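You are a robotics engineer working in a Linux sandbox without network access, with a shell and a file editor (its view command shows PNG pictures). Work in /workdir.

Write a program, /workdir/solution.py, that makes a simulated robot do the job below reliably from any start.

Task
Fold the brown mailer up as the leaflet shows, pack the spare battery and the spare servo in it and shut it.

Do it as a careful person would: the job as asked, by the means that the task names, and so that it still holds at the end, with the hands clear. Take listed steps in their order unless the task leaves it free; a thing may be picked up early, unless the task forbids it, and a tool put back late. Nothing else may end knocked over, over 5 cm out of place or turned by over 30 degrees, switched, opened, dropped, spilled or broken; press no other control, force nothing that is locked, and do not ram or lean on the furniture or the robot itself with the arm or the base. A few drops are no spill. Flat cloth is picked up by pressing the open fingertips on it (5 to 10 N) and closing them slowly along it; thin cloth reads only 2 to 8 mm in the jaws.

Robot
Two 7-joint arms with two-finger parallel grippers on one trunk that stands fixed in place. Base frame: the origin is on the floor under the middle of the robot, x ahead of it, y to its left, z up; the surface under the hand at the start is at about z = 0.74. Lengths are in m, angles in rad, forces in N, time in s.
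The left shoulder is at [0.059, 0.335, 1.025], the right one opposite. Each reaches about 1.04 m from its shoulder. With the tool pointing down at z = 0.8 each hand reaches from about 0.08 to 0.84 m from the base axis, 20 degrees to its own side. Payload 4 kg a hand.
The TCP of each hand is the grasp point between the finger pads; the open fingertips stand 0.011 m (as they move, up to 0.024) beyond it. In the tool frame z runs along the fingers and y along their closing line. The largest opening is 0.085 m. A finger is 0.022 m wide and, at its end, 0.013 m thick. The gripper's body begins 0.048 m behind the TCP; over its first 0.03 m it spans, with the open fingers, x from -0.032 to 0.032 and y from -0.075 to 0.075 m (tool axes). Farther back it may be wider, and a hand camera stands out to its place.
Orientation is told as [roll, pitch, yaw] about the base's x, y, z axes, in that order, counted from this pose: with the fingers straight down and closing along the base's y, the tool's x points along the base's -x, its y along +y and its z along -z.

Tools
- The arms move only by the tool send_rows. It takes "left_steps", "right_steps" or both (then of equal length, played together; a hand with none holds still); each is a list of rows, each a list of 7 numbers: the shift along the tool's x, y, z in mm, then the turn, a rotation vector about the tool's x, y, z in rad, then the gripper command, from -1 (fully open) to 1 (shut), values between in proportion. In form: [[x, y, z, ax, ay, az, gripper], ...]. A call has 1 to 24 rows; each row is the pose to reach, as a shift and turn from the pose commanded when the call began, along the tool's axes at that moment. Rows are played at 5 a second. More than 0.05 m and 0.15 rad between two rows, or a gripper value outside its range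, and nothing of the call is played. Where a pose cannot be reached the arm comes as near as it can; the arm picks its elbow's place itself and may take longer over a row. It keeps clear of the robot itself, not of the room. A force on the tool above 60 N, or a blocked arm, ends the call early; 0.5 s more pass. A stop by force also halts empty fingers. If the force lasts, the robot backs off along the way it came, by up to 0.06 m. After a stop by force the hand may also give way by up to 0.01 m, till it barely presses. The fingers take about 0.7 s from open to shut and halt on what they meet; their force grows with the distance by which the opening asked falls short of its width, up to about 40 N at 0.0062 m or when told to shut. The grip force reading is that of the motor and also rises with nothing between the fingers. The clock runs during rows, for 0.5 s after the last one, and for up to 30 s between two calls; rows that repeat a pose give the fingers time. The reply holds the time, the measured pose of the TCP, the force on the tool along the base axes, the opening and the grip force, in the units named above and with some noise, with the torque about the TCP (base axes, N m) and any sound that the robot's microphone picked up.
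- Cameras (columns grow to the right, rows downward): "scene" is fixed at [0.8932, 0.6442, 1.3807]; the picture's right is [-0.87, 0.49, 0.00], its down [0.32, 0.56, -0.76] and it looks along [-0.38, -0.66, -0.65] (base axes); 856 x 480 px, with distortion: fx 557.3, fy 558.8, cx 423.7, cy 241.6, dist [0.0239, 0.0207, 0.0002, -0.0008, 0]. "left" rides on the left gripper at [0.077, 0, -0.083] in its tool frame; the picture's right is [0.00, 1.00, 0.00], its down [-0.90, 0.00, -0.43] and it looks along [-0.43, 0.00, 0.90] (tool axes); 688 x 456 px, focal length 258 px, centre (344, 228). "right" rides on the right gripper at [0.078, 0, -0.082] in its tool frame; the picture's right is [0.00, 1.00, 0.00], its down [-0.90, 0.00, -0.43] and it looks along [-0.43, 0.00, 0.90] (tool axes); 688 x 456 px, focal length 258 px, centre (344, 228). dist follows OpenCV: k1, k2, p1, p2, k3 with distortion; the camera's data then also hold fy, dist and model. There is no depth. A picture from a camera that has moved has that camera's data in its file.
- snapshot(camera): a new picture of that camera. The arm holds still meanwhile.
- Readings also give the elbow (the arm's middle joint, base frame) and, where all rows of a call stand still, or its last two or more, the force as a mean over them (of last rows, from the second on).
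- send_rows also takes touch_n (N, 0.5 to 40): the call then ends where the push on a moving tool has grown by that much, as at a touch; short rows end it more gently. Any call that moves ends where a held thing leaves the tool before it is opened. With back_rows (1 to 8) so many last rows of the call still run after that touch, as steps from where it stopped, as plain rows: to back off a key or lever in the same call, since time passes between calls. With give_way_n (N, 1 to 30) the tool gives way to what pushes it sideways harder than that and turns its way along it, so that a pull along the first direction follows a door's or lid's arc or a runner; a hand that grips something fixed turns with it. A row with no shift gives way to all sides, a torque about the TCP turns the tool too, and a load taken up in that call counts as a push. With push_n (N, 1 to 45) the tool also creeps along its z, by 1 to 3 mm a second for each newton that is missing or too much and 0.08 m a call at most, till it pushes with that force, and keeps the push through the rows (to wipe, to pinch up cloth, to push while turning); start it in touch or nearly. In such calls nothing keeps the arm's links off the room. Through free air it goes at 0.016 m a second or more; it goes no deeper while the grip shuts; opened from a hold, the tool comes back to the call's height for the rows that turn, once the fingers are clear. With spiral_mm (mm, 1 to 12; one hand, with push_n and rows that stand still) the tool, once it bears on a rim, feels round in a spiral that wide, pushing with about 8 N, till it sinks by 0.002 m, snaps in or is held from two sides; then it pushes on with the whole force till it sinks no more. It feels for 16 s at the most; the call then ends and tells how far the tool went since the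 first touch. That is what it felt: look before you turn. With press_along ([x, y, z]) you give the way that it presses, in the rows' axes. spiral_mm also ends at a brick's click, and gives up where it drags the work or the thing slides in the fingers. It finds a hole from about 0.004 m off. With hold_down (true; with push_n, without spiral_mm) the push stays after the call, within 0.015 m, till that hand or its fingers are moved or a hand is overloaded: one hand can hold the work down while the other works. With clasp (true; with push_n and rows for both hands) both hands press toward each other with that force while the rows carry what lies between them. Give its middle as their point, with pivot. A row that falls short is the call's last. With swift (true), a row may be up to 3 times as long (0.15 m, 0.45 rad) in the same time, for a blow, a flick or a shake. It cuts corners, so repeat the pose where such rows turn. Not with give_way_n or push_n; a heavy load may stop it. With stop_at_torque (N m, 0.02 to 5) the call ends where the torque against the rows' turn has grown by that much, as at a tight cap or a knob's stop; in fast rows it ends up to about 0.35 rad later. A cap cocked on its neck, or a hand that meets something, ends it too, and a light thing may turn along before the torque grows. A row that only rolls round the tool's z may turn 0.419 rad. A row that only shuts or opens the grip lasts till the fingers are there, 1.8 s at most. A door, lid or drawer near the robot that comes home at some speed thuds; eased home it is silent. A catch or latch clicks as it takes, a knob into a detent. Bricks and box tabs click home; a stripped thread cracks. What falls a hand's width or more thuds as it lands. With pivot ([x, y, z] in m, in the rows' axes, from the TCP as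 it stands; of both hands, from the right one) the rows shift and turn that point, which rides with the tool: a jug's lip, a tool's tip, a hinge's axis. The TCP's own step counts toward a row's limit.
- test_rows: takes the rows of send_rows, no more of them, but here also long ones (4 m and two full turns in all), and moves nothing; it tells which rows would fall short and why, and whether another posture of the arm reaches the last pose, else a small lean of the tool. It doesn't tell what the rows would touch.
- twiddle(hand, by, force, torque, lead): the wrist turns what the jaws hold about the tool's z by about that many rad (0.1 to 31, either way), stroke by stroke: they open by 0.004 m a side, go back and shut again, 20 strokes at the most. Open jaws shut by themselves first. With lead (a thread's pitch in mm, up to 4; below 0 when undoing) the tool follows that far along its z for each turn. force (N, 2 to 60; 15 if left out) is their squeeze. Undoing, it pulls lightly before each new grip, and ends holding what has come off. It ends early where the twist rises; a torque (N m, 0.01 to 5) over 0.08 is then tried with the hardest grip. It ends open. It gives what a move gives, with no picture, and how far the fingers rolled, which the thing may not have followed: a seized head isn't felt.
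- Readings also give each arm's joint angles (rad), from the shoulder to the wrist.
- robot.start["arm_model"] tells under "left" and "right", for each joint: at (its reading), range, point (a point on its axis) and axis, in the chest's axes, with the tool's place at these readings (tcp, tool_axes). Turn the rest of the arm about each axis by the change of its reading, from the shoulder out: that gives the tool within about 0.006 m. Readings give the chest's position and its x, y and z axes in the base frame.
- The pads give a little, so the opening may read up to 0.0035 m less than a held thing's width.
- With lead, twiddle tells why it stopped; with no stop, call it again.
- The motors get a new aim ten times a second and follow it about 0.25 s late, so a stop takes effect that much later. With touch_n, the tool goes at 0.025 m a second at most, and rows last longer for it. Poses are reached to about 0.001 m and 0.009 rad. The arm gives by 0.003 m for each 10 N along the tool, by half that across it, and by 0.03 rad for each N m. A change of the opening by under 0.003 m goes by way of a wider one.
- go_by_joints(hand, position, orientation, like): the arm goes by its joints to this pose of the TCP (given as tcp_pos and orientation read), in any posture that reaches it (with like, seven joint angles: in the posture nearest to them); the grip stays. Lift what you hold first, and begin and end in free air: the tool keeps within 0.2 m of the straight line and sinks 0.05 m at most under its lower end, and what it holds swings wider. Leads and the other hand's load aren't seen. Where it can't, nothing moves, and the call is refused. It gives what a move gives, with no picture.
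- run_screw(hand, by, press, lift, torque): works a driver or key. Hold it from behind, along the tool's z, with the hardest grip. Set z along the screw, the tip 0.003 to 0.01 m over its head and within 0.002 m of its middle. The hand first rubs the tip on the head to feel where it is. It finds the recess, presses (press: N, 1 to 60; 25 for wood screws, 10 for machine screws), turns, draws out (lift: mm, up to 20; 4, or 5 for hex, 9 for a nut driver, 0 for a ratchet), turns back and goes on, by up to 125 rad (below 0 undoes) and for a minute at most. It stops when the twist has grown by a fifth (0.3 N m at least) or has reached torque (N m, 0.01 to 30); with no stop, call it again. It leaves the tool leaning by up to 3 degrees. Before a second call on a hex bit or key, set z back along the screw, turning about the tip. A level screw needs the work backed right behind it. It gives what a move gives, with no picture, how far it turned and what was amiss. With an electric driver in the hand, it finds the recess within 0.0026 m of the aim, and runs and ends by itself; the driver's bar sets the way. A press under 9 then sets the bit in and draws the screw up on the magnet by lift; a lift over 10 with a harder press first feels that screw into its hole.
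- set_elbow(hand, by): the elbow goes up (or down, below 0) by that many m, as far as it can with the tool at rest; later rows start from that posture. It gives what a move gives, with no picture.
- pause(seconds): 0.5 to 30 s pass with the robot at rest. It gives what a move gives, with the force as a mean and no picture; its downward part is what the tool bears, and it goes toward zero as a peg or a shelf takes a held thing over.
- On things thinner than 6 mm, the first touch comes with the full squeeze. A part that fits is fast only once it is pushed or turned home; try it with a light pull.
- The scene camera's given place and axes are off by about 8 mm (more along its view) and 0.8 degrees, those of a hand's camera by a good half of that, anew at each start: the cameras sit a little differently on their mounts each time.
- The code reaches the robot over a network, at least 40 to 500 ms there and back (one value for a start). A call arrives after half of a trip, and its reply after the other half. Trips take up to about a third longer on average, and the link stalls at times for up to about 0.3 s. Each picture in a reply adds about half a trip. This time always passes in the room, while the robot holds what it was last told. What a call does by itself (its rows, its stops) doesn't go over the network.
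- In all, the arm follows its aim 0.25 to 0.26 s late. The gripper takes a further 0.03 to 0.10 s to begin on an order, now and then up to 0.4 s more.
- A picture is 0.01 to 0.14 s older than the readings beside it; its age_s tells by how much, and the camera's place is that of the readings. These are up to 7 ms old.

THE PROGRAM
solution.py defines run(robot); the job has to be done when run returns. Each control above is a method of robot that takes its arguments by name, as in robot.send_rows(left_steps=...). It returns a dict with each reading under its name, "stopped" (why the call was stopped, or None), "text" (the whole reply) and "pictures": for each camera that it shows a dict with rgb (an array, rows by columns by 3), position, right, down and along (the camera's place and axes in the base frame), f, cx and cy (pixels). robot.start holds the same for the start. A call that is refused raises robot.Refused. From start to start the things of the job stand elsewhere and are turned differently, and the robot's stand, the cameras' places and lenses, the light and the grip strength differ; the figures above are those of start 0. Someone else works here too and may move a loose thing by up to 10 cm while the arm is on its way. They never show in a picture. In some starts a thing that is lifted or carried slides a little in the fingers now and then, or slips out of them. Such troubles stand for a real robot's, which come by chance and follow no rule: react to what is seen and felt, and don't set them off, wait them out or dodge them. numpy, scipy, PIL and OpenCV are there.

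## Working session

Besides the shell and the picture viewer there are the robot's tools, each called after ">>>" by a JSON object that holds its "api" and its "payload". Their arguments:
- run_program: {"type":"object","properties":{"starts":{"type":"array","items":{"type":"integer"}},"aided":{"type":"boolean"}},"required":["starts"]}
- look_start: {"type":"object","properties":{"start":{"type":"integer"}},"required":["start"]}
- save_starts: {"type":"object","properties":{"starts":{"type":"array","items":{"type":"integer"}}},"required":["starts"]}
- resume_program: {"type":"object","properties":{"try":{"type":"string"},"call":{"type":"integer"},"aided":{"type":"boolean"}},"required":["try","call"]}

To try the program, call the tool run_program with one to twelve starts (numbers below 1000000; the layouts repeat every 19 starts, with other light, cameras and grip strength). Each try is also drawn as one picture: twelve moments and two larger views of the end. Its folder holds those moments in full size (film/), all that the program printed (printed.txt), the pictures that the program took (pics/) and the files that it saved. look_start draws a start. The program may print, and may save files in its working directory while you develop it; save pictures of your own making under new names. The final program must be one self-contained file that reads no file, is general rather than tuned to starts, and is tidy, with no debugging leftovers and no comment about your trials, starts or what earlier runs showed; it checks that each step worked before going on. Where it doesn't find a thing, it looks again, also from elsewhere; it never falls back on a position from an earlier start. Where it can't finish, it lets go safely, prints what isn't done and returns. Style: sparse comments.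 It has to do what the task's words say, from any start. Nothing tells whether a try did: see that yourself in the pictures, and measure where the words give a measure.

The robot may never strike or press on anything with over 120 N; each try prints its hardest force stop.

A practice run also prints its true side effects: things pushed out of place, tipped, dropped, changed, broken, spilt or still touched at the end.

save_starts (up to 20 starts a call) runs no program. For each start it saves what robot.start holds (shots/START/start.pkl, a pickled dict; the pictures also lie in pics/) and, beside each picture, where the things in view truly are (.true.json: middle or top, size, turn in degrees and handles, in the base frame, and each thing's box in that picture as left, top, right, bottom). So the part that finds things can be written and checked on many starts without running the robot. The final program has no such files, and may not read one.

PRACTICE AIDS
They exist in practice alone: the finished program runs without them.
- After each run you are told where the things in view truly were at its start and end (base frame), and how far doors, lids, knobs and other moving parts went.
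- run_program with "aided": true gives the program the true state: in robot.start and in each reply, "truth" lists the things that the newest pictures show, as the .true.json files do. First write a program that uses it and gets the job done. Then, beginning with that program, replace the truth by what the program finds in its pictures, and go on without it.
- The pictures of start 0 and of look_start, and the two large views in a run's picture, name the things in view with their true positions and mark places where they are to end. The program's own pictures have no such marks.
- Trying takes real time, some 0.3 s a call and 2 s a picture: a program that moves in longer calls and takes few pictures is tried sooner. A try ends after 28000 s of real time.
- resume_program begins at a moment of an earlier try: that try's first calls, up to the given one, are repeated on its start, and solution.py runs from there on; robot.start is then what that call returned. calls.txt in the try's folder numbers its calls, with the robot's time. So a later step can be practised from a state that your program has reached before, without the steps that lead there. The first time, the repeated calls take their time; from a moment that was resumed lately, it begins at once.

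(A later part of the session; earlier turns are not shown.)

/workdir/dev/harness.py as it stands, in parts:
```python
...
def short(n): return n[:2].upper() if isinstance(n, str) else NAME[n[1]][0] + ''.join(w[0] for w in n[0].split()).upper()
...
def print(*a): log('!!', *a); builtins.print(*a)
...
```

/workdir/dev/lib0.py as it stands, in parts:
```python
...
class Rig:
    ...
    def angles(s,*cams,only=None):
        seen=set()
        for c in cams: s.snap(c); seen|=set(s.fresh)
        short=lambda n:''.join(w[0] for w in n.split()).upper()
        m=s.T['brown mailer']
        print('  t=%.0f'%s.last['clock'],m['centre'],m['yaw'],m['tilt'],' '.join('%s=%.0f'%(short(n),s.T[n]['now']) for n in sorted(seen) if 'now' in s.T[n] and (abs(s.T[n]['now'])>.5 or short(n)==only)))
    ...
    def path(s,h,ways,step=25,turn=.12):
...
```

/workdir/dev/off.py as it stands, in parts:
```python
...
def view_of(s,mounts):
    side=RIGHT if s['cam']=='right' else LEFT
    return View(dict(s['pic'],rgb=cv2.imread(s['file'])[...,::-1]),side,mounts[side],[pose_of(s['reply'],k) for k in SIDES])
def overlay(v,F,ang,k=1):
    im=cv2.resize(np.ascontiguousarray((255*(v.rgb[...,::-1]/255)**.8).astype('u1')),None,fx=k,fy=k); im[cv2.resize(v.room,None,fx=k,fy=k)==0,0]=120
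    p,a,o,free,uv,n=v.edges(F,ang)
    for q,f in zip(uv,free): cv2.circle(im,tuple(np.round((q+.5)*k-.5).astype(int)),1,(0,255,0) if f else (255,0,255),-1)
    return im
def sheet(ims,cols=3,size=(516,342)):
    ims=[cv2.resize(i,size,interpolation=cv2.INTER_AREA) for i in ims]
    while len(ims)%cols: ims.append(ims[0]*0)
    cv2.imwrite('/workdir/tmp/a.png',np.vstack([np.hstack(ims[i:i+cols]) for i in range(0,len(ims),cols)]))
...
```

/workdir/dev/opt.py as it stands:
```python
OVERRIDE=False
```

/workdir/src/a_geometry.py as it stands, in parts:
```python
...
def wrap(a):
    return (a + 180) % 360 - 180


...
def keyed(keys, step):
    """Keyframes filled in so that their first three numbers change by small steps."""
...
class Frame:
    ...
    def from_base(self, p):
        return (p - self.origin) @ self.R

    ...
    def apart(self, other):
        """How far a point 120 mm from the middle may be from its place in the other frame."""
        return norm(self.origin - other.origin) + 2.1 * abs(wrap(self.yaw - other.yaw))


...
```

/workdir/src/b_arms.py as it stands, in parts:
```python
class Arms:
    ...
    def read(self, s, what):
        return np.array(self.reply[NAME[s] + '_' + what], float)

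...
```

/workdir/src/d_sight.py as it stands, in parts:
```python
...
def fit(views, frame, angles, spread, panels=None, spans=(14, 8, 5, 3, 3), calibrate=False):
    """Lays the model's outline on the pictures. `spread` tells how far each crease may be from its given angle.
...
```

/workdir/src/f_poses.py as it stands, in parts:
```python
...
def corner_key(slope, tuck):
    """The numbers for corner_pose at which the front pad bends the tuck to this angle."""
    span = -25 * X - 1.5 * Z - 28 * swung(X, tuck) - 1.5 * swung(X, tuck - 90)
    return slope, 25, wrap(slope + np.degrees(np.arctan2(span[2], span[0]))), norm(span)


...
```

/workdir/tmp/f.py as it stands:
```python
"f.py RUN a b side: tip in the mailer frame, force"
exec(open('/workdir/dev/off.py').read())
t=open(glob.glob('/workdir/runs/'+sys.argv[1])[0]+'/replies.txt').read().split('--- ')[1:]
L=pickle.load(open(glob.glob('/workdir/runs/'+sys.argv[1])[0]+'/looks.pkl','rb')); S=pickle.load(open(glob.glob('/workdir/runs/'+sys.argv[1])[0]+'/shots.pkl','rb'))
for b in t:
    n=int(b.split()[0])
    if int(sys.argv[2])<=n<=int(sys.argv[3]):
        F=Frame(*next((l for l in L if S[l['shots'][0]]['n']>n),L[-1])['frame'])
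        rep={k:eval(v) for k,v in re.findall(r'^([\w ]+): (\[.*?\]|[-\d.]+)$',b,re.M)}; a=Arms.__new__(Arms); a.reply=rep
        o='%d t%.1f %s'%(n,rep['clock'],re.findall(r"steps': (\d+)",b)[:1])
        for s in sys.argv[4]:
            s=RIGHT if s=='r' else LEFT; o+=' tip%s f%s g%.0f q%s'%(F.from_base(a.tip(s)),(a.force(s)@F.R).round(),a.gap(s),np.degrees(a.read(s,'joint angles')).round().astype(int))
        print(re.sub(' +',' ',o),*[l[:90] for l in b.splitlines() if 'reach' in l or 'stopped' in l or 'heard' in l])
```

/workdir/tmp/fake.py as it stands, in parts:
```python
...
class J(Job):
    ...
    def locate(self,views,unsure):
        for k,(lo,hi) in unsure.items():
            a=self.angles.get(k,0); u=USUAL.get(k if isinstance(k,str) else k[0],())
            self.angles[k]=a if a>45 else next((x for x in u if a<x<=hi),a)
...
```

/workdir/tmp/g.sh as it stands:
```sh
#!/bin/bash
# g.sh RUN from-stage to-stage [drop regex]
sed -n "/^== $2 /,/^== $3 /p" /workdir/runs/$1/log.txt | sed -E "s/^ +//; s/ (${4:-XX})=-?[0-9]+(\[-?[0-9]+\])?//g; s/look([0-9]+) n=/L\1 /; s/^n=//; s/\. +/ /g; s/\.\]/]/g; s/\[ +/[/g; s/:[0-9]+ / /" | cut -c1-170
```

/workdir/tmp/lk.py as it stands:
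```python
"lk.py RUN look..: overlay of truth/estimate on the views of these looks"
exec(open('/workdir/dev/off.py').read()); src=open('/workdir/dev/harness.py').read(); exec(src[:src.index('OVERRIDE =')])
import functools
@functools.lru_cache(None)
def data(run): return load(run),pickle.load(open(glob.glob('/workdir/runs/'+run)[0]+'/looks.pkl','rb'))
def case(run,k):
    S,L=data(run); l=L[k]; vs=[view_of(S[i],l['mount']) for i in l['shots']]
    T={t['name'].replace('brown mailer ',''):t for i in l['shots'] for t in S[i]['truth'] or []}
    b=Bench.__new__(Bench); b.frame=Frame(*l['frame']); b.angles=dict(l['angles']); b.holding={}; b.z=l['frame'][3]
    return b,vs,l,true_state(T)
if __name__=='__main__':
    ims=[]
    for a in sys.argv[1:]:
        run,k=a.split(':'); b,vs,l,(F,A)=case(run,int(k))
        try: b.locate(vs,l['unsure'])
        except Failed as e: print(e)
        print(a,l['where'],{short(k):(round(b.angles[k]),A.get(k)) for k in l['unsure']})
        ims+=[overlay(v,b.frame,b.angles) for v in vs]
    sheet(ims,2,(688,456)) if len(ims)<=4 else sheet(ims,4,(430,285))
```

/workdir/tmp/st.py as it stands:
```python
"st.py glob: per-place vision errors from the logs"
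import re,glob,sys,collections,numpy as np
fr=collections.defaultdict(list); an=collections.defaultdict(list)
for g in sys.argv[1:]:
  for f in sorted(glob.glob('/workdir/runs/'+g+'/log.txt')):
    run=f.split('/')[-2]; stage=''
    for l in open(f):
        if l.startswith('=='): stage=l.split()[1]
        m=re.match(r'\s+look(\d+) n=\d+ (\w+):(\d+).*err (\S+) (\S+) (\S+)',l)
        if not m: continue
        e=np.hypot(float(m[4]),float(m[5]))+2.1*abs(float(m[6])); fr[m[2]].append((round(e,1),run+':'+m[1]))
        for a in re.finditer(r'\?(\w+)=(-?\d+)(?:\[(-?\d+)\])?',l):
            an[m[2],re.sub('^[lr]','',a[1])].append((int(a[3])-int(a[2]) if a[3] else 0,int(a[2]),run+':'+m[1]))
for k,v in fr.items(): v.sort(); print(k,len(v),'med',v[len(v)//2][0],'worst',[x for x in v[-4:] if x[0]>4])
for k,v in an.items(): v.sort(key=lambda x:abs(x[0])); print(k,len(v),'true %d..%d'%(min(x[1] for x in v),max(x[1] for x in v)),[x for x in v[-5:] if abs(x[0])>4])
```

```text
truly, at the start (base frame, m): brown mailer middle [0.354, 0.158, 0.741], turned -79.0 degrees; spare battery middle [0.413, -0.128, 0.748], turned 61.0 degrees; brown mailer inside top [0.358, 0.159, 0.743], turned -79.0 degrees; spare servo middle [0.312, -0.148, 0.749], turned -131.0 degrees; mailer leaflet middle [0.708, 0.226, 0.873], turned -77.0 degrees; brown mailer left lid wing middle [0.481, 0.269, 0.741], turned to 0.0 degrees (shut 90.0, open 0.0); brown mailer tuck flap middle [0.563, 0.197, 0.741], turned to -0.0 degrees (shut 90.0, open 0.0); brown mailer lid middle [0.497, 0.184, 0.741], turned to -0.0 degrees (shut 90.0, open 0.0); red plug middle [0.584, -0.353, 0.746], turned 0.0 degrees; brown mailer left back ear middle [0.407, 0.264, 0.741], turned to 0.0 degrees (shut 90.0, open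 0.0); yellow plug middle [0.643, -0.351, 0.746], turned 0.0 degrees; brown mailer back wall middle [0.426, 0.171, 0.741], turned to -0.0 degrees (shut 90.0, open 0.0); brown mailer left wall top middle [0.33, 0.291, 0.741], turned to -0.0 degrees (shut 90.0, open 0.0); brown mailer left outer wall middle [0.335, 0.261, 0.741], turned to -0.0 degrees (shut 90.0, open 0.0); brown mailer left inner wall middle [0.324, 0.319, 0.741], turned to -0.0 degrees (shut 90.0, open 0.0); brown mailer right lid wing middle [0.512, 0.1, 0.741], turned to 0.0 degrees (shut 90.0, open 0.0)
truly, at the end (base frame, m): brown mailer middle [0.446, 0.01, 0.741], turned -91.0 degrees; brown mailer left wall top middle [0.448, 0.086, 0.794], turned to 94.1 degrees (shut 90.0, open 0.0); brown mailer right wall top middle [0.445, -0.065, 0.794], turned to 94.0 degrees (shut 90.0, open 0.0); brown mailer left front ear middle [0.419, 0.086, 0.768], turned to 89.5 degrees (shut 90.0, open 0.0); brown mailer right front ear middle [0.416, -0.064, 0.768], turned to 89.4 degrees (shut 90.0, open 0.0); brown mailer left outer wall middle [0.448, 0.089, 0.768], turned to 89.5 degrees (shut 90.0, open 0.0); brown mailer right outer wall middle [0.445, -0.068, 0.768], turned to 89.5 degrees (shut 90.0, open 0.0); brown mailer left lid wing middle [0.449, 0.075, 0.773], turned to 95.8 degrees (shut 90.0, open 0.0); brown mailer left inner wall middle [0.448, 0.082, 0.768], turned to 85.2 degrees (shut 90.0, open 0.0); brown mailer right lid wing middle [0.446, -0.054, 0.773], turned to 96.6 degrees (shut 90.0, open 0.0); brown mailer right inner wall middle [0.445, -0.061, 0.768], turned to 85.2 degrees (shut 90.0, open 0.0); brown mailer lid middle [0.447, 0.01, 0.792], turned to 91.5 degrees (shut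 90.0, open 0.0); brown mailer front wall middle [0.397, 0.011, 0.768], turned to 84.7 degrees (shut 90.0, open 0.0); brown mailer tuck flap middle [0.402, 0.011, 0.767], turned to 87.8 degrees (shut 90.0, open 0.0); brown mailer back wall middle [0.492, 0.01, 0.768], turned to 91.4 degrees (shut 90.0, open 0.0); mailer leaflet middle [0.708, 0.226, 0.873], turned -77.0 degrees
truly, parts that move: brown mailer left lid wing turns from 90 (shut) to 0 (open) degrees: 0 at the start, 0 to 162.4 on the way, 95.8 at the end; brown mailer tuck flap turns from 90 (shut) to 0 (open) degrees: -0 at the start, -34.1 to 102.1 on the way, 87.8 at the end; brown mailer lid turns from 90 (shut) to 0 (open) degrees: -0 at the start, -3 to 91.5 on the way, 91.5 at the end; brown mailer left back ear turns from 90 (shut) to 0 (open) degrees: 0 at the start, -0.1 to 159.2 on the way, 89.4 at the end; brown mailer back wall turns from 90 (shut) to 0 (open) degrees: -0 at the start, -0 to 134.4 on the way, 91.4 at the end; brown mailer left wall top turns from 90 (shut) to 0 (open) degrees: -0 at the start, -0 to 94.6 on the way, 94.1 at the end; brown mailer left outer wall turns from 90 (shut) to 0 (open) degrees: -0 at the start, -0.2 to 90.9 on the way, 89.5 at the end; brown mailer left inner wall turns from 90 (shut) to 0 (open) degrees: -0 at the start, -0 to 110.6 on the way, 85.2 at the end
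the front wall: the battery slipped out
packing the battery: the battery slipped out

start 52: the program ran to its end; ended at 862 s after 376 calls; force stops 0; side effects: none; picture: runs/061_start52/film.png
truly, at the start (base frame, m): brown mailer middle [0.351, 0.024, 0.741], turned -106.0 degrees; spare battery middle [0.369, -0.174, 0.748], turned -65.0 degrees; brown mailer inside top [0.355, 0.023, 0.743], turned -106.0 degrees; spare servo middle [0.526, -0.267, 0.749], turned 147.0 degrees; brown mailer left lid wing middle [0.514, 0.066, 0.741], turned to 0.0 degrees (shut 90.0, open 0.0); mailer leaflet middle [0.737, 0.073, 0.873], turned -89.0 degrees; brown mailer left back ear middle [0.446, 0.095, 0.741], turned to 0.0 degrees (shut 90.0, open 0.0); brown mailer lid middle [0.49, -0.016, 0.741], turned to -0.0 degrees (shut 90.0, open 0.0); brown mailer tuck flap middle [0.555, -0.035, 0.741], turned to -0.0 degrees (shut 90.0, open 0.0); brown mailer back wall middle [0.422, 0.004, 0.741], turned to -0.0 degrees (shut 90.0, open 0.0); brown mailer left outer wall middle [0.381, 0.125, 0.741], turned to -0.0 degrees (shut 90.0, open 0.0); brown mailer left wall top middle [0.389, 0.154, 0.741], turned to -0.0 degrees (shut 90.0, open 0.0); brown mailer left inner wall middle [0.397, 0.181, 0.741], turned to -0.0 degrees (shut 90.0, open 0.0); brown mailer right lid wing middle [0.466, -0.099, 0.741], turned to 0.0 degrees (shut 90.0, open 0.0); brown mailer right back ear middle [0.394, -0.087, 0.741], turned to 0.0 degrees (shut 90.0, open 0.0); brown mailer left front ear middle [0.309, 0.135, 0.741], turned to -0.0 degrees (shut 90.0, open 0.0)
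truly, at the end (base frame, m): brown mailer middle [0.439, 0.01, 0.741], turned -89.0 degrees; brown mailer right wall top middle [0.44, -0.065, 0.794], turned to 93.9 degrees (shut 90.0, open 0.0); brown mailer left wall top middle [0.438, 0.085, 0.794], turned to 94.0 degrees (shut 90.0, open 0.0); brown mailer right front ear middle [0.411, -0.066, 0.768], turned to 89.3 degrees (shut 90.0, open 0.0); brown mailer left front ear middle [0.409, 0.085, 0.768], turned to 89.5 degrees (shut 90.0, open 0.0); brown mailer right outer wall middle [0.44, -0.069, 0.768], turned to 89.5 degrees (shut 90.0, open 0.0); brown mailer left outer wall middle [0.438, 0.088, 0.768], turned to 89.5 degrees (shut 90.0, open 0.0); brown mailer right lid wing middle [0.441, -0.055, 0.773], turned to 97.7 degrees (shut 90.0, open 0.0); brown mailer right inner wall middle [0.44, -0.062, 0.768], turned to 85.3 degrees (shut 90.0, open 0.0); brown mailer left lid wing middle [0.44, 0.075, 0.773], turned to 94.2 degrees (shut 90.0, open 0.0); brown mailer left inner wall middle [0.438, 0.081, 0.768], turned to 85.2 degrees (shut 90.0, open 0.0); brown mailer lid middle [0.439, 0.01, 0.792], turned to 91.5 degrees (shut 90.0, open 0.0); brown mailer front wall middle [0.39, 0.009, 0.768], turned to 84.6 degrees (shut 90.0, open 0.0); brown mailer tuck flap middle [0.395, 0.009, 0.767], turned to 87.8 degrees (shut 90.0, open 0.0); brown mailer back wall middle [0.485, 0.01, 0.768], turned to 91.4 degrees (shut 90.0, open 0.0); plug-in relay middle [0.398, 0.518, 0.755], turned -97.0 degrees
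truly, parts that move: brown mailer left lid wing turns from 90 (shut) to 0 (open) degrees: 0 at the start, 0 to 166.1 on the way, 94.2 at the end; brown mailer left back ear turns from 90 (shut) to 0 (open) degrees: 0 at the start, -0.2 to 157.8 on the way, 89.4 at the end; brown mailer lid turns from 90 (shut) to 0 (open) degrees: -0 at the start, -2.2 to 91.5 on the way, 91.5 at the end; brown mailer tuck flap turns from 90 (shut) to 0 (open) degrees: -0 at the start, -33.3 to 101.9 on the way, 87.8 at the end; brown mailer back wall turns from 90 (shut) to 0 (open) degrees: -0 at the start, -0 to 133.6 on the way, 91.4 at the end; brown mailer left outer wall turns from 90 (shut) to 0 (open) degrees: -0 at the start, -0.2 to 90.7 on the way, 89.5 at the end; brown mailer left wall top turns from 90 (shut) to 0 (open) degrees: -0 at the start, -0 to 94.3 on the way, 94 at the end; brown mailer left inner wall turns from 90 (shut) to 0 (open) degrees: -0 at the start, -0 to 109.8 on the way, 85.2 at the end

start 53: the program ran to its end; ended at 899 s after 412 calls; force stops 0; side effects: none; picture: runs/061_start53/film.png
truly, at the start (base frame, m): brown mailer middle [0.383, 0.183, 0.741], turned -82.0 degrees; spare battery middle [0.327, -0.045, 0.748], turned 50.0 degrees; brown mailer inside top [0.387, 0.184, 0.743], turned -82.0 degrees; spare servo middle [0.488, -0.01, 0.749], turned -177.0 degrees; brown mailer left lid wing middle [0.515, 0.288, 0.741], turned to 0.0 degrees (shut 90.0, open 0.0); brown mailer left back ear middle [0.441, 0.287, 0.741], turned to 0.0 degrees (shut 90.0, open 0.0); brown mailer right inner wall middle [0.405, 0.021, 0.741], turned to -0.0 degrees (shut 90.0, open 0.0); brown mailer right wall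 top middle [0.401, 0.049, 0.741], turned to -0.0 degrees (shut 90.0, open 0.0); brown mailer left inner wall middle [0.361, 0.345, 0.741], turned to -0.0 degrees (shut 90.0, open 0.0); brown mailer left wall top middle [0.365, 0.317, 0.741], turned to -0.0 degrees (shut 90.0, open 0.0); brown mailer right back ear middle [0.467, 0.099, 0.741], turned to 0.0 degrees (shut 90.0, open 0.0); brown mailer lid middle [0.526, 0.202, 0.741], turned to -0.0 degrees (shut 90.0, open 0.0); brown mailer left outer wall middle [0.369, 0.287, 0.741], turned to -0.0 degrees (shut 90.0, open 0.0); brown mailer right lid wing middle [0.538, 0.117, 0.741], turned to 0.0 degrees (shut 90.0, open 0.0); brown mailer tuck flap middle [0.593, 0.212, 0.741], turned to -0.0 degrees (shut 90.0, open 0.0); mailer leaflet middle [0.749, 0.223, 0.873], turned -99.0 degrees
truly, at the end (base frame, m): brown mailer middle [0.443, 0.007, 0.741], turned -90.0 degrees; brown mailer left wall top middle [0.443, 0.083, 0.794], turned to 94.0 degrees (shut 90.0, open 0.0); brown mailer right wall top middle [0.442, -0.068, 0.794], turned to 94.0 degrees (shut 90.0, open 0.0); brown mailer left front ear middle [0.414, 0.083, 0.768], turned to 89.4 degrees (shut 90.0, open 0.0); brown mailer right front ear middle [0.413, -0.068, 0.768], turned to 89.4 degrees (shut 90.0, open 0.0); brown mailer left outer wall middle [0.443, 0.086, 0.768], turned to 89.5 degrees (shut 90.0, open 0.0); brown mailer right outer wall middle [0.442, -0.071, 0.768], turned to 89.5 degrees (shut 90.0, open 0.0); brown mailer left lid wing middle [0.444, 0.073, 0.773], turned to 95.5 degrees (shut 90.0, open 0.0); brown mailer left inner wall middle [0.443, 0.079, 0.768], turned to 85.2 degrees (shut 90.0, open 0.0); brown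 mailer right lid wing middle [0.444, -0.058, 0.773], turned to 94.7 degrees (shut 90.0, open 0.0); brown mailer right inner wall middle [0.442, -0.064, 0.768], turned to 85.2 degrees (shut 90.0, open 0.0); brown mailer lid middle [0.443, 0.007, 0.792], turned to 91.6 degrees (shut 90.0, open 0.0); brown mailer front wall middle [0.394, 0.008, 0.768], turned to 84.6 degrees (shut 90.0, open 0.0); brown mailer tuck flap middle [0.399, 0.008, 0.767], turned to 87.7 degrees (shut 90.0, open 0.0); brown mailer back wall middle [0.488, 0.007, 0.768], turned to 91.3 degrees (shut 90.0, open 0.0); red plug middle [0.634, -0.303, 0.746], turned 0.0 degrees
truly, parts that move: brown mailer left lid wing turns from 90 (shut) to 0 (open) degrees: 0 at the start, 0 to 164.7 on the way, 95.5 at the end; brown mailer left back ear turns from 90 (shut) to 0 (open) degrees: 0 at the start, 0 to 158.1 on the way, 89.4 at the end; brown mailer right inner wall turns from 90 (shut) to 0 (open) degrees: -0 at the start, -0 to 110.1 on the way, 85.2 at the end; brown mailer right wall top turns from 90 (shut) to 0 (open) degrees: -0 at the start, -0.6 to 98 on the way, 94 at the end; brown mailer left inner wall turns from 90 (shut) to 0 (open) degrees: -0 at the start, -0 to 110.2 on the way, 85.2 at the end; brown mailer left wall top turns from 90 (shut) to 0 (open) degrees: -0 at the start, -0 to 94.7 on the way, 94 at the end; brown mailer right back ear turns from 90 (shut) to 0 (open) degrees: 0 at the start, 0 to 157 on the way, 89.4 at the end; brown mailer lid turns from 90 (shut) to 0 (open) degrees: -0 at the start, -1.3 to 91.7 on the way, 91.6 at the end

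start 55: the program ran to its end; ended at 1082 s after 463 calls; force stops 0; side effects: none; picture: runs/061_start55/film.png
truly, at the start (base frame, m): brown mailer middle [0.458, 0.196, 0.741], turned -124.0 degrees; spare battery middle [0.358, -0.143, 0.748], turned -23.0 degrees; brown mailer inside top [0.461, 0.194, 0.743], turned -124.0 degrees; spare servo middle [0.318, -0.059, 0.749], turned -160.0 degrees; brown mailer left front ear middle [0.451, 0.315, 0.741], turned to -0.0 degrees (shut 90.0, open 0.0); brown mailer left outer wall middle [0.516, 0.284, 0.741], turned to -0.0 degrees (shut 90.0, open 0.0); brown mailer left wall top middle [0.532, 0.309, 0.741], turned to -0.0 degrees (shut 90.0, open 0.0); brown mailer front wall middle [0.397, 0.237, 0.741], turned to 0.0 degrees (shut 90.0, open 0.0); brown mailer left inner wall middle [0.548, 0.333, 0.741], turned to -0.0 degrees (shut 90.0, open 0.0); brown mailer left back ear middle [0.57, 0.236, 0.741], turned to 0.0 degrees (shut 90.0, open 0.0); brown mailer back wall middle [0.518, 0.156, 0.741], turned to -0.0 degrees (shut 90.0, open 0.0); brown mailer right lid wing middle [0.53, 0.045, 0.741], turned to 0.0 degrees (shut 90.0, open 0.0); brown mailer right back ear middle [0.464, 0.078, 0.741], turned to 0.0 degrees (shut 90.0, open 0.0); brown mailer right inner wall middle [0.367, 0.06, 0.741], turned to -0.0 degrees (shut 90.0, open 0.0); brown mailer right front ear middle [0.345, 0.157, 0.741], turned to -0.0 degrees (shut 90.0, open 0.0); brown mailer right wall top middle [0.383, 0.084, 0.741], turned to -0.0 degrees (shut 90.0, open 0.0)
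truly, at the end (base frame, m): brown mailer middle [0.44, 0.0, 0.741], turned -89.0 degrees; brown mailer left wall top middle [0.438, 0.076, 0.794], turned to 94.0 degrees (shut 90.0, open 0.0); brown mailer right wall top middle [0.441, -0.075, 0.794], turned to 93.8 degrees (shut 90.0, open 0.0); brown mailer right front ear middle [0.412, -0.075, 0.768], turned to 89.4 degrees (shut 90.0, open 0.0); brown mailer left front ear middle [0.409, 0.075, 0.768], turned to 89.5 degrees (shut 90.0, open 0.0); brown mailer left outer wall middle [0.438, 0.079, 0.768], turned to 89.5 degrees (shut 90.0, open 0.0); brown mailer right outer wall middle [0.441, -0.078, 0.768], turned to 89.5 degrees (shut 90.0, open 0.0); brown mailer left lid wing middle [0.439, 0.066, 0.773], turned to 95.6 degrees (shut 90.0, open 0.0); brown mailer left inner wall middle [0.438, 0.072, 0.768], turned to 85.2 degrees (shut 90.0, open 0.0); brown mailer right lid wing middle [0.442, -0.064, 0.773], turned to 97.0 degrees (shut 90.0, open 0.0); brown mailer right inner wall middle [0.441, -0.071, 0.768], turned to 85.4 degrees (shut 90.0, open 0.0); brown mailer lid middle [0.44, 0.0, 0.792], turned to 91.4 degrees (shut 90.0, open 0.0); brown mailer front wall middle [0.391, -0.001, 0.768], turned to 84.6 degrees (shut 90.0, open 0.0); brown mailer tuck flap middle [0.396, -0.001, 0.767], turned to 87.9 degrees (shut 90.0, open 0.0); brown mailer back wall middle [0.485, 0.002, 0.768], turned to 91.4 degrees (shut 90.0, open 0.0); red plug middle [0.634, -0.303, 0.746], turned 0.0 degrees
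truly, parts that move: brown mailer left front ear turns from 90 (shut) to 0 (open) degrees: -0 at the start, -26.5 to 161.9 on the way, 89.5 at the end; brown mailer left outer wall turns from 90 (shut) to 0 (open) degrees: -0 at the start, -0 to 90.6 on the way, 89.5 at the end; brown mailer left wall top turns from 90 (shut) to 0 (open) degrees: -0 at the start, -0 to 94.5 on the way, 94 at the end; brown mailer front wall turns from 90 (shut) to 0 (open) degrees: 0 at the start, 0 to 145.7 on the way, 84.6 at the end; brown mailer left inner wall turns from 90 (shut) to 0 (open) degrees: -0 at the start, -0 to 110.5 on the way, 85.2 at the end; brown mailer left back ear turns from 90 (shut) to 0 (open) degrees: 0 at the start, -0.7 to 159 on the way, 89.4 at the end; brown mailer back wall turns from 90 (shut) to 0 (open) degrees: -0 at the start, -0 to 134.8 on the way, 91.4 at the end; brown mailer right lid wing turns from 90 (shut) to 0 (open) degrees: 0 at the start, 0 to 163.9 on the way, 97 at the end
the front wall: the servo was not gripped
packing the servo: the servo slipped out
```

```bash
cd /workdir
python3 tmp/st.py '061*' | grep -v "\[\]$" | sed 's/np.float64//g'; tmp/g.sh 061_start50 15 99 'FR|[lr][A-Z]+'; grep -h "peer\|!!" runs/061_start{38,51,55}/log.txt | sed 's/np.float64//g; s/\(\.[0-9]\)[0-9]*/\1/g' | cut -c1-180
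```

```text
pack 24 med 2.7 worst [((5.1), '061_start48:51')]
peer_in 25 med 2.6 worst [((13.7), '061_start50:52'), ((15.6), '061_start48:52')]
hold_rim 74 med 1.6 worst [((4.4), '061_start49:59'), ((4.7), '061_start52:58')]
('bend_tuck', 'TU') 24 true 14..52 [(5, 18, '061_start46:12')]
('fold_ear', 'FE') 24 true 94..99 [(-5, 97, '061_start38:27'), (-5, 97, '061_start39:26'), (-5, 97, '061_start51:23'), (-5, 99, '061_start51:28'), (-5, 95, '061_start55:35')]
('fold_ear', 'BE') 24 true 88..94 [(-5, 93, '061_start43:32'), (-5, 93, '061_start46:29'), (5, 91, '061_start49:24'), (-6, 94, '061_start42:29'), (6, 90, '061_start43:27')]
('roll_side', 'FE') 24 true 78..99 [(-5, 97, '061_start43:34'), (-5, 99, '061_start48:31'), (-5, 95, '061_start55:39'), (-6, 96, '061_start39:40'), (-6, 94, '061_start42:41')]
('roll_side', 'BE') 22 true 87..94 [(6, 92, '061_start39:30'), (6, 92, '061_start48:31'), (6, 94, '061_start49:31'), (6, 90, '061_start51:42'), (6, 92, '061_start53:31')]
('raise_side', 'I') 48 true 22..55 [(5, 53, '061_start46:44'), (5, 53, '061_start55:42'), (6, 52, '061_start51:35'), (7, 51, '061_start38:44'), (7, 55, '061_start39:43')]
('iron', 'BA') 23 true 60..89 [(9, 60, '061_start48:35')]
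('fold_wing', 'W') 24 true 94..99 [(9, 99, '061_start43:58'), (12, 96, '061_start50:60'), (13, 95, '061_start53:60'), (16, 96, '061_start50:55')]
('overview', 'BA') 4 true 76..77 [(-7, 77, '061_start39:15')]
== 15 shutting the lid[] call 371 t=772
L61 376 hold_rim  (450 12 -92) err -0.2 -0.7 0.1 | BA=91 TU=52
380 shut_lid r[2 -1 10] g58 l[-2 1 34] g0  
L62 389 inspect  (450 13 -92) err 0.4 -1.0 0.2 | TU=45[88]
!! shutting the lid: the lid did not stay shut
L63 394 overview  (450 13 -92) err -0.2 -1.2 0.5 | ?LI=51 ?TU=45
L64 397 hold_rim  (450 13 -92) err -0.6 -1.3 0.6 | BA=91 LI=51 TU=45
L65 401 hold_rim  (451 13 -92) err -0.5 -1.4 0.5 | BA=91 LI=51 TU=45
404 shut_lid r[-1 -1 4] g57 l[-7 3 33] g0  
L66 413 inspect  (449 13 -91) err 0.4 -0.7 0.1 |
END DONE t=876 BA=85 LI=98 TU=80
     set_elbow right peer_in:1420 [  74.   42.   49.   78.  -32.   74. -114.] [  60.   36.   22.   77.  -14.   69. -127.] 
  look51 n=321 peer_in:1421  (437 9 -90) err 1.2 -1.0 -0.8 | FR=90 BA=88 TU=5 rT=95 lFE=89 lBE=89[98] lO=90 lT=94 lI=85
  peer battery True {'battery': (-26.1)} [-26.1   9.7  15. ] (array([-25.4,   9.4,  11.1]), (-90.2), 0)
  look54 n=344 peer_in:1421  (437 9 -90) err 1.4 -0.7 -0.8 | FR=90 BA=88 TU=5[14] rT=95 lFE=89 lBE=89[98] lO=90 lT=94 lI=85
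  peer servo False {'battery': (-26.1)} [27.1  8.  15. ] (array([25.4,  9.8, 12.1]), (-0.1), 0)
!! packing the servo: the servo does not lie well in the box
     set_elbow left peer_in:1420 [  75.   41.   52.   81.  -32.   73. -110.] [  59.   34.   21.   81.  -13.   67. -126.] 
  look56 n=354 peer_in:1421  (437 9 -90) err 0.4 0.2 0.7 | FR=90 BA=88 TU=5 rFE=89 rBE=89 rO=90 rT=95 rI=84 lT=94
  peer servo True {'battery': (-26.1), 'servo': (27.0)} [27.1  6.7 15. ] (array([26.5,  8.2, 12.1]), (-1.6), 0)
!! the front wall: the battery slipped out
!! packing the battery: the battery slipped out
  look54 n=341 peer_in:1421  (442 12 -90) err 0.5 0.2 -1.0 | FR=90 BA=88 TU=5 rT=94 lFE=89 lBE=89 lO=90 lT=95 lI=85
  peer battery True {'battery': (-26.1)} [-26.1   6.5  15. ] (array([-26.3,   7.6,  11. ]), (-89.0), 0)
  look57 n=364 peer_in:1421  (442 12 -90) err 1.2 -0.1 -1.0 | FR=90 BA=88 TU=5 rT=94 lFE=89 lBE=89 lO=90 lT=95 lI=85
  peer servo True {'battery': (-26.1), 'servo': (24.2)} [24.3  8.4 15. ] (array([25.1,  9.8, 12. ]), (-0.0), 0)
!! the front wall: the servo was not gripped
  look57 n=357 peer_in:1421  (435 2 -88) err 0.2 0.1 -1.0 | FR=90 BA=88 TU=6 rT=95 lFE=89 lBE=89 lO=90 lT=94 lI=85
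  peer battery True {'battery': (-27.8)} [-27.9   7.5  15. ] (array([-27.6,   7.9,  11.2]), (91.0), 0)
!! packing the servo: the servo slipped out
  look62 n=403 peer_in:1421  (437 3 -88) err 0.4 0.5 -1.2 | FR=90 BA=87 TU=4 rT=95 lFE=89 lBE=89 lO=90 lT=94 lI=85
  peer servo True {'battery': (-27.8), 'servo': (25.1)} [25.1  8.6 15. ] (array([25.4,  7.2, 12.2]), (178.1), 0)
```

```bash
cd /workdir; cat > tmp/lid.py <<'E'
__name__='x'
exec(open('/workdir/tmp/lk.py').read())
for d in sorted(glob.glob('/workdir/runs/'+sys.argv[1])):
    run=os.path.basename(d); L=data(run)[1]
    for k,l in enumerate(L):
        if l['tag'].startswith('shutting') and l['where'].startswith('inspect'):
            b,vs,m,(F,A)=case(run,k-1); b.holding={1:0}; b.locate(vs,m['unsure'])
            print(run,k-1,'err',F.from_base(b.frame.origin)[:2],'%.1f'%wrap(b.frame.yaw-F.yaw),' '.join('%s %.1f[%.1f]'%(short(n),A.get(n,np.nan),b.angles.get(n,0)) for n in ('front','back','lid','tuck',('wing',1),('wing',-1))))
E
python3 tmp/lid.py '061*'; python3 tmp/f.py 061_start50 377 382 r; python3 tmp/f.py 061_start50 402 406 r; python3 tmp/lk.py 061_start50:62 061_start50:66
```

```text
061_start38 65 err [ 0.1 -0.6] -0.5 FR 89.6[88.7] BA 91.3[89.7] LI -1.1[1.1] TU 54.8[55.6] rW 97.8[97.9] lW 93.7[93.5]
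061_start39 60 err [ 0.5 -0.6] 0.0 FR 89.7[88.7] BA 91.1[89.4] LI -0.9[1.6] TU 55.1[55.1] rW 96.0[94.4] lW 96.5[95.9]
061_start42 61 err [-0.4 -0.3] -0.4 FR 89.7[88.3] BA 90.4[89.0] LI -0.8[1.2] TU 55.5[55.5] rW 93.8[94.0] lW 96.2[95.8]
061_start43 64 err [ 0.4 -0.5] 0.1 FR 89.8[88.2] BA 91.4[90.3] LI 0.1[1.8] TU 54.1[54.6] rW 93.9[94.4] lW 98.5[108.0]
061_start46 63 err [-0.2 -0.7] -0.4 FR 89.6[88.3] BA 91.3[90.6] LI -0.9[0.2] TU 55.0[55.9] rW 95.7[96.0] lW 94.5[96.6]
061_start48 61 err [0.7 0.4] -0.1 FR 89.9[87.3] BA 90.4[88.6] LI -1.2[2.1] TU 52.6[52.7] rW 95.0[94.0] lW 97.0[93.6]
061_start49 61 err [-0.8 -0.1] -0.3 FR 89.7[88.6] BA 91.3[89.9] LI -1.1[0.9] TU 54.6[55.1] rW 96.2[95.9] lW 95.8[95.0]
061_start50 61 err [-0.2 -0.7] 0.1 FR 90.1[88.7] BA 91.4[90.3] LI -1.2[0.2] TU 52.1[53.0] rW 95.8[108.0] lW 96.2[112.2]
061_start50 65 err [-0.5 -1.4] 0.5 FR 84.7[84.5] BA 91.4[89.8] LI 51.1[53.6] TU 44.7[42.5] rW 95.7[108.0] lW 96.2[112.4]
061_start51 66 err [ 0.3 -0.2] -0.1 FR 89.5[87.8] BA 91.4[90.0] LI -0.9[1.5] TU 53.8[54.4] rW 96.7[96.3] lW 95.8[93.9]
061_start52 60 err [0.1 0.2] -0.0 FR 89.7[88.0] BA 91.4[90.1] LI -0.8[0.9] TU 53.9[55.4] rW 97.8[96.2] lW 94.3[93.3]
061_start53 61 err [ 0.4 -0.9] 0.1 FR 89.6[88.3] BA 91.2[90.0] LI -1.0[0.4] TU 54.5[52.0] rW 94.7[108.0] lW 95.5[92.6]
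061_start55 71 err [ 0.1 -0.4] 0.2 FR 90.0[88.5] BA 91.2[89.8] LI -1.4[0.9] TU 53.5[54.3] rW 97.1[95.9] lW 95.6[95.8]
377 t776.8 ['5'] tip[ 20.8 16.2 202.4] f[ 0. -1. 0.] g80 q[ 24 26 -6 94 -19 51 70]
378 t782.2 ['24'] tip[ 21.6 -31.6 99.2] f[-1. 0. 1.] g49 q[ 23 31 -9 108 -23 34 76]
379 t787.6 ['24'] tip[ 21.8 -41.4 72.5] f[-1. 0. 2.] g52 q[ 24 31 -14 119 -19 14 72]
380 t789.4 ['6'] tip[ 21.3 -38.8 61.1] f[ 1. 2. 10.] g58 q[ 20 35 -16 114 -20 22 73]
381 t797.9 [] tip[ 21.4 -38.8 60.7] f[1. 3. 8.] g58 q[ 20 35 -16 113 -20 22 73]
382 t800.3 ['9'] tip[ 21. -41.7 136.2] f[-1. -1. 0.] g56 q[ 23 26 -12 109 -19 36 70]
402 t840.5 ['6'] tip[ 16.3 -35.3 177.6] f[0. 1. 0.] g80 q[ 13 33 -21 93 -16 58 63]
403 t845.9 ['24'] tip[ 20.3 -28.2 73.3] f[-2. -2. 1.] g32 q[ 59 35 8 140 -20 -37 62]
404 t849.6 ['16'] tip[ 20.9 -42.3 55.9] f[ 1. -1. 4.] g57 q[ 15 37 -24 113 -7 21 62]
405 t858.2 [] tip[ 21. -42. 55.9] f[ 1. -0. 3.] g57 q[ 15 37 -23 113 -7 21 62]
406 t860.5 ['9'] tip[ 18.3 -40.5 135.7] f[-0. -0. -0.] g57 q[ 14 28 -24 108 -9 35 61]
061_start50:62 inspect:967 {'LI': (52, None)}
061_start50:66 inspect:967 {'LI': (90, None)}
```

View /workdir/tmp/a.png

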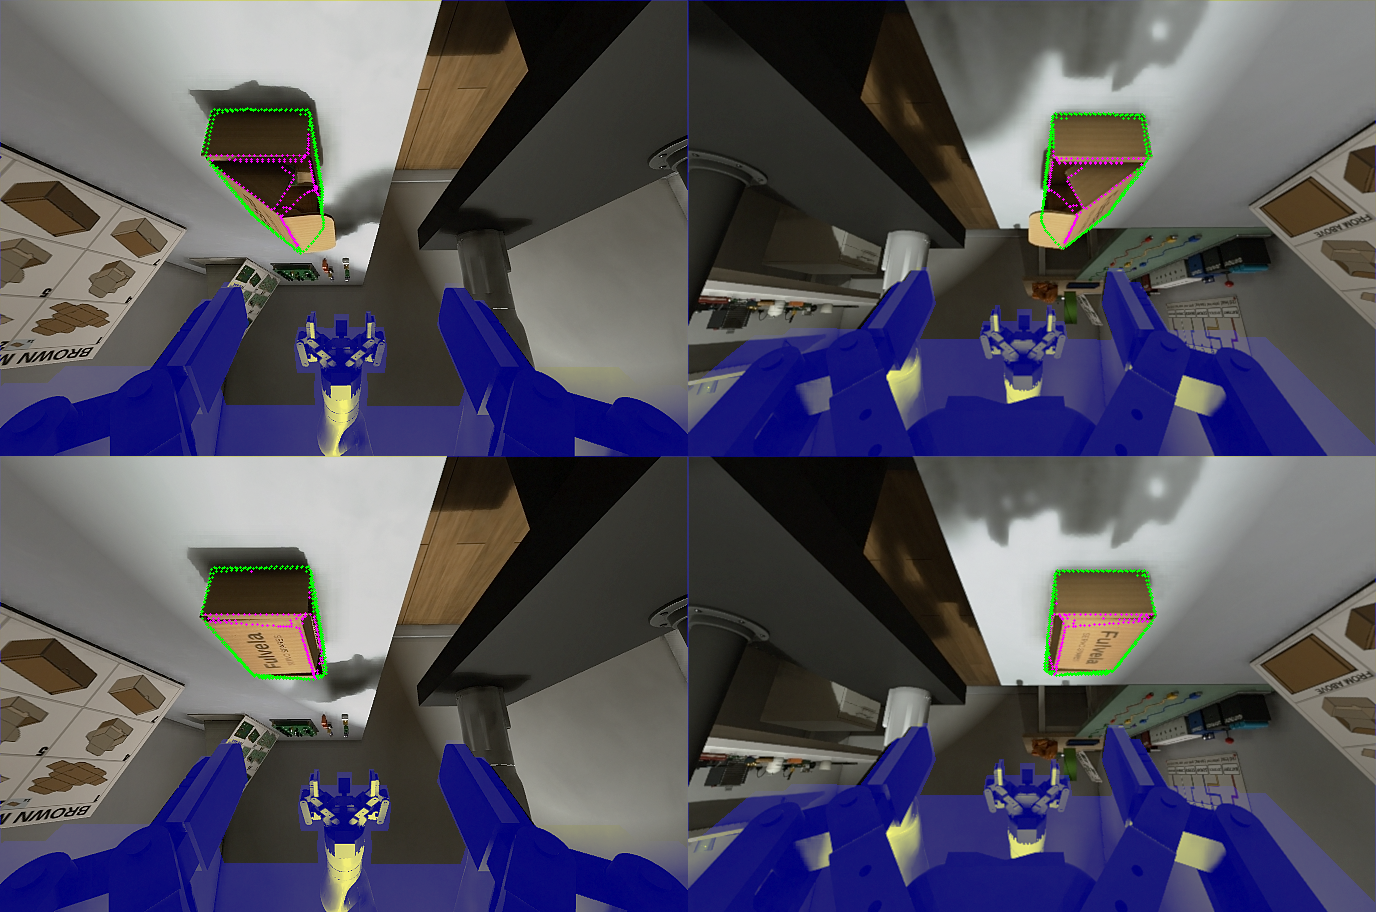

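```bash
cd /workdir; for r in 38 48 51 53; do n=$(grep -n "^--- .*shutting" runs/061_start$r/replies.txt | grep "right_steps': 24}" | head -1 | awk '{print $2}'); python3 tmp/f.py 061_start$r $n $((n+3)) r | cut -c1-70; echo; done; sed -n '/^--- 378 /,/^--- 381 /p' runs/061_start50/replies.txt | grep -v "^left\|chest\|elbow\|joint" | cut -c1-200; cat > tmp/keys.py <<'E'
exec(open('/workdir/dev/off.py').read())
back,lid=90.3,.2
keys = [(back + lid, 15, 0, 80), (115, 20, -6, 80), (145, 25, -14, 80), (145, 25, -13, 56), corner_key(144, 75),
                corner_key(143, 95), corner_key(143, 113), corner_key(158, 113), (158, 25, 15, 48), (170, 28, 5, 52), (184, 30, 0, 56)]
K=[key for pair in zip(keys, keys[1:]) for key in keyed(pair, 6)]
print(np.array(keys)); print(len(K),[tuple(int(x) for x in k) for k in K])
E
python3 tmp/keys.py
```

```text
401 t866.3 ['24'] tip[ 21.8 -29. 98.7] f[-2. -0. 2.] g48 q[ 12 33 -24 
402 t871.8 ['24'] tip[ 21.9 -39.7 72.5] f[ 1. -0. 3.] g53 q[ 17 32 -23
403 t873.7 ['6'] tip[ 21.4 -41.3 56.5] f[ 1. -0. 3.] g56 q[ 11 37 -28 
404 t882.3 [] tip[ 21.5 -41.5 56.5] f[ 1. -0. 4.] g56 q[ 11 37 -28 115

391 t847.7 ['24'] tip[ 23.2 -28.8 96.9] f[-1. 1. 2.] g48 q[ 4 36 -36 1
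392 t853.2 ['24'] tip[ 23.5 -38.6 71.4] f[ 1. -1. 3.] g53 q[ 12 34 -29
393 t855.1 ['6'] tip[ 24.1 -39.3 56.5] f[ 1. -1. 3.] g56 q[ 6 40 -36 1
394 t863.7 [] tip[ 23.9 -39.2 56.6] f[ 1. -1. 3.] g56 q[ 6 40 -36 113 

412 t890.3 ['24'] tip[ 21. -29.6 97.1] f[ 0. -1. 1.] g49 q[ 24 31 -8 1
413 t895.8 ['24'] tip[ 21. -40.8 71.2] f[-0. -1. 2.] g53 q[ 25 31 -13 
414 t897.7 ['6'] tip[ 20.3 -41.3 56.6] f[-0. -1. 2.] g56 q[ 22 35 -13 
415 t906.4 [] tip[ 20.5 -40.9 56.6] f[ 1. -1. 3.] g56 q[ 22 35 -13 114

400 t860.5 ['24'] tip[ 20.8 -29.6 97.5] f[ 2. -0. 2.] g48 q[ 26 30 -5 
401 t866.0 ['24'] tip[ 21. -40.9 70.2] f[0. 0. 2.] g53 q[ 25 30 -11 12
402 t867.8 ['6'] tip[ 20.8 -41.5 56.1] f[-0. -1. 4.] g57 q[ 24 34 -10 
403 t876.4 [] tip[ 20.9 -41.4 56. ] f[ 0. -0. 5.] g57 q[ 24 34 -10 115

--- 378 shutting the lid[] send_rows {'right_steps': 24}
clock: 782.2
right_tcp_pos: [0.4178, -0.015, 0.859]
right_orientation: [-0.04, 0.346, -1.62]
right_ft_force: [0.5, 1.1, 0.9]
right_ft_torque: [0.04, -0.01, 0.01]
right_finger_gap: 0.0489
right_grasp_force: 0.2
--- 379 shutting the lid[] send_rows {'right_steps': 24}
clock: 787.6
right_tcp_pos: [0.4049, -0.0146, 0.8316]
right_orientation: [0.132, 0.345, -1.56]
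right_ft_force: [0.1, 1.0, 2.5]
right_ft_torque: [0.0, -0.12, 0.05]
right_finger_gap: 0.052
right_grasp_force: 1.1
--- 380 shutting the lid[] send_rows {'right_steps': 6}
clock: 789.4
right_tcp_pos: [0.4097, -0.014, 0.8193]
right_orientation: [0.012, 0.349, -1.604]
right_ft_force: [1.9, -1.0, 9.8]
right_ft_torque: [-0.1, -0.29, -0.05]
right_finger_gap: 0.0583
right_grasp_force: 2.9
--- 381 shutting the lid[] pause {'seconds': 8}
[[ 90.5  15.    0.   80. ]
 [115.   20.   -6.   80. ]
 [145.   25.  -14.   80. ]
 [145.   25.  -13.   56. ]
 [144.   25.    3.9  43.9]
 [143.   25.   13.8  38.1]
 [143.   25.   24.   31.9]
 [158.   25.   39.   31.9]
 [158.   25.   15.   48. ]
 [170.   28.    5.   52. ]
 [184.   30.    0.   56. ]]
51 [(90, 15, 0, 80), (94, 15, -1, 80), (98, 16, -2, 80), (102, 17, -3, 80), (106, 18, -4, 80), (110, 19, -5, 80), (115, 20, -6, 80), (115, 20, -6, 80), (118, 20, -7, 80), (122, 21, -8, 80), (126, 21, -9, 80), (130, 22, -10, 80), (133, 23, -11, 80), (137, 23, -12, 80), (141, 24, -13, 80), (145, 25, -14, 80), (145, 25, -14, 80), (145, 25, -13, 56), (145, 25, -13, 56), (144, 25, -7, 51), (144, 25, -1, 47), (144, 25, 3, 43), (144, 25, 3, 43), (143, 25, 8, 40), (143, 25, 13, 38), (143, 25, 13, 38), (143, 25, 18, 34), (143, 25, 24, 31), (143, 25, 24, 31), (146, 25, 27, 31), (149, 25, 30, 31), (152, 25, 33, 31), (155, 25, 36, 31), (158, 25, 39, 31), (158, 25, 39, 31), (158, 25, 34, 35), (158, 25, 29, 38), (158, 25, 24, 41), (158, 25, 19, 44), (158, 25, 15, 48), (158, 25, 15, 48), (160, 25, 13, 48), (162, 26, 11, 49), (165, 26, 9, 50), (167, 27, 7, 51), (170, 28, 5, 52), (170, 28, 5, 52), (173, 28, 3, 53), (177, 29, 2, 54), (180, 29, 1, 55), (184, 30, 0, 56)]
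```

```bash
cd /workdir; cat > tmp/pi.py <<'E'
__name__='x'
exec(open('/workdir/tmp/lk.py').read())
ims=[]
for a in sys.argv[1:]:
    run,k=a.split(':'); b,vs,l,(F,A)=case(run,int(k)); spread={n:5 for n,a in b.angles.items() if a and n[0]!='top'}
    f,_,sh=fit(vs,b.frame,b.angles,spread); print(a,'first fit err %.1f share %.2f'%(f.apart(F),sh),'prior err %.1f'%b.frame.apart(F),{short(k):round(v) for k,v in b.angles.items()})
    b.locate(vs,l['unsure']); v=view_of(data(run)[0][l['shots'][0]+1],l['mount']); print(b.frame.apart(F))
    ims+=[overlay(vs[0],b.frame,b.angles),overlay(v,F,b.angles)]
sheet(ims,2,(600,398))
E
python3 tmp/pi.py 061_start50:52 061_start48:52 061_start38:54
```

```text
061_start50:52 first fit err 13.8 share 0.75 prior err 3.6 {'FR': 85, 'rFE': 94, 'lFE': 92, 'TU': 4, 'BA': 90, 'LI': 0, 'rBE': 83, 'lBE': 93, 'lT': 90, 'lI': 90, 'lO': 89, 'rT': 90, 'rI': 90, 'rO': 89}
13.794962623906741
061_start48:52 first fit err 15.6 share 0.71 prior err 4.5 {'FR': 84, 'rFE': 94, 'lFE': 94, 'TU': 5, 'BA': 89, 'LI': 0, 'rBE': 87, 'lBE': 98, 'lT': 90, 'lI': 90, 'lO': 89, 'rT': 90, 'rI': 90, 'rO': 90}
15.61104138220476
061_start38:54 first fit err 3.3 share 0.93 prior err 3.5 {'FR': 88, 'rFE': 96, 'lFE': 94, 'TU': 13, 'BA': 87, 'LI': -1, 'rBE': 84, 'lBE': 98, 'lT': 90, 'lI': 90, 'lO': 89, 'rT': 90, 'rI': 90, 'rO': 90}
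3.305803112810252
```

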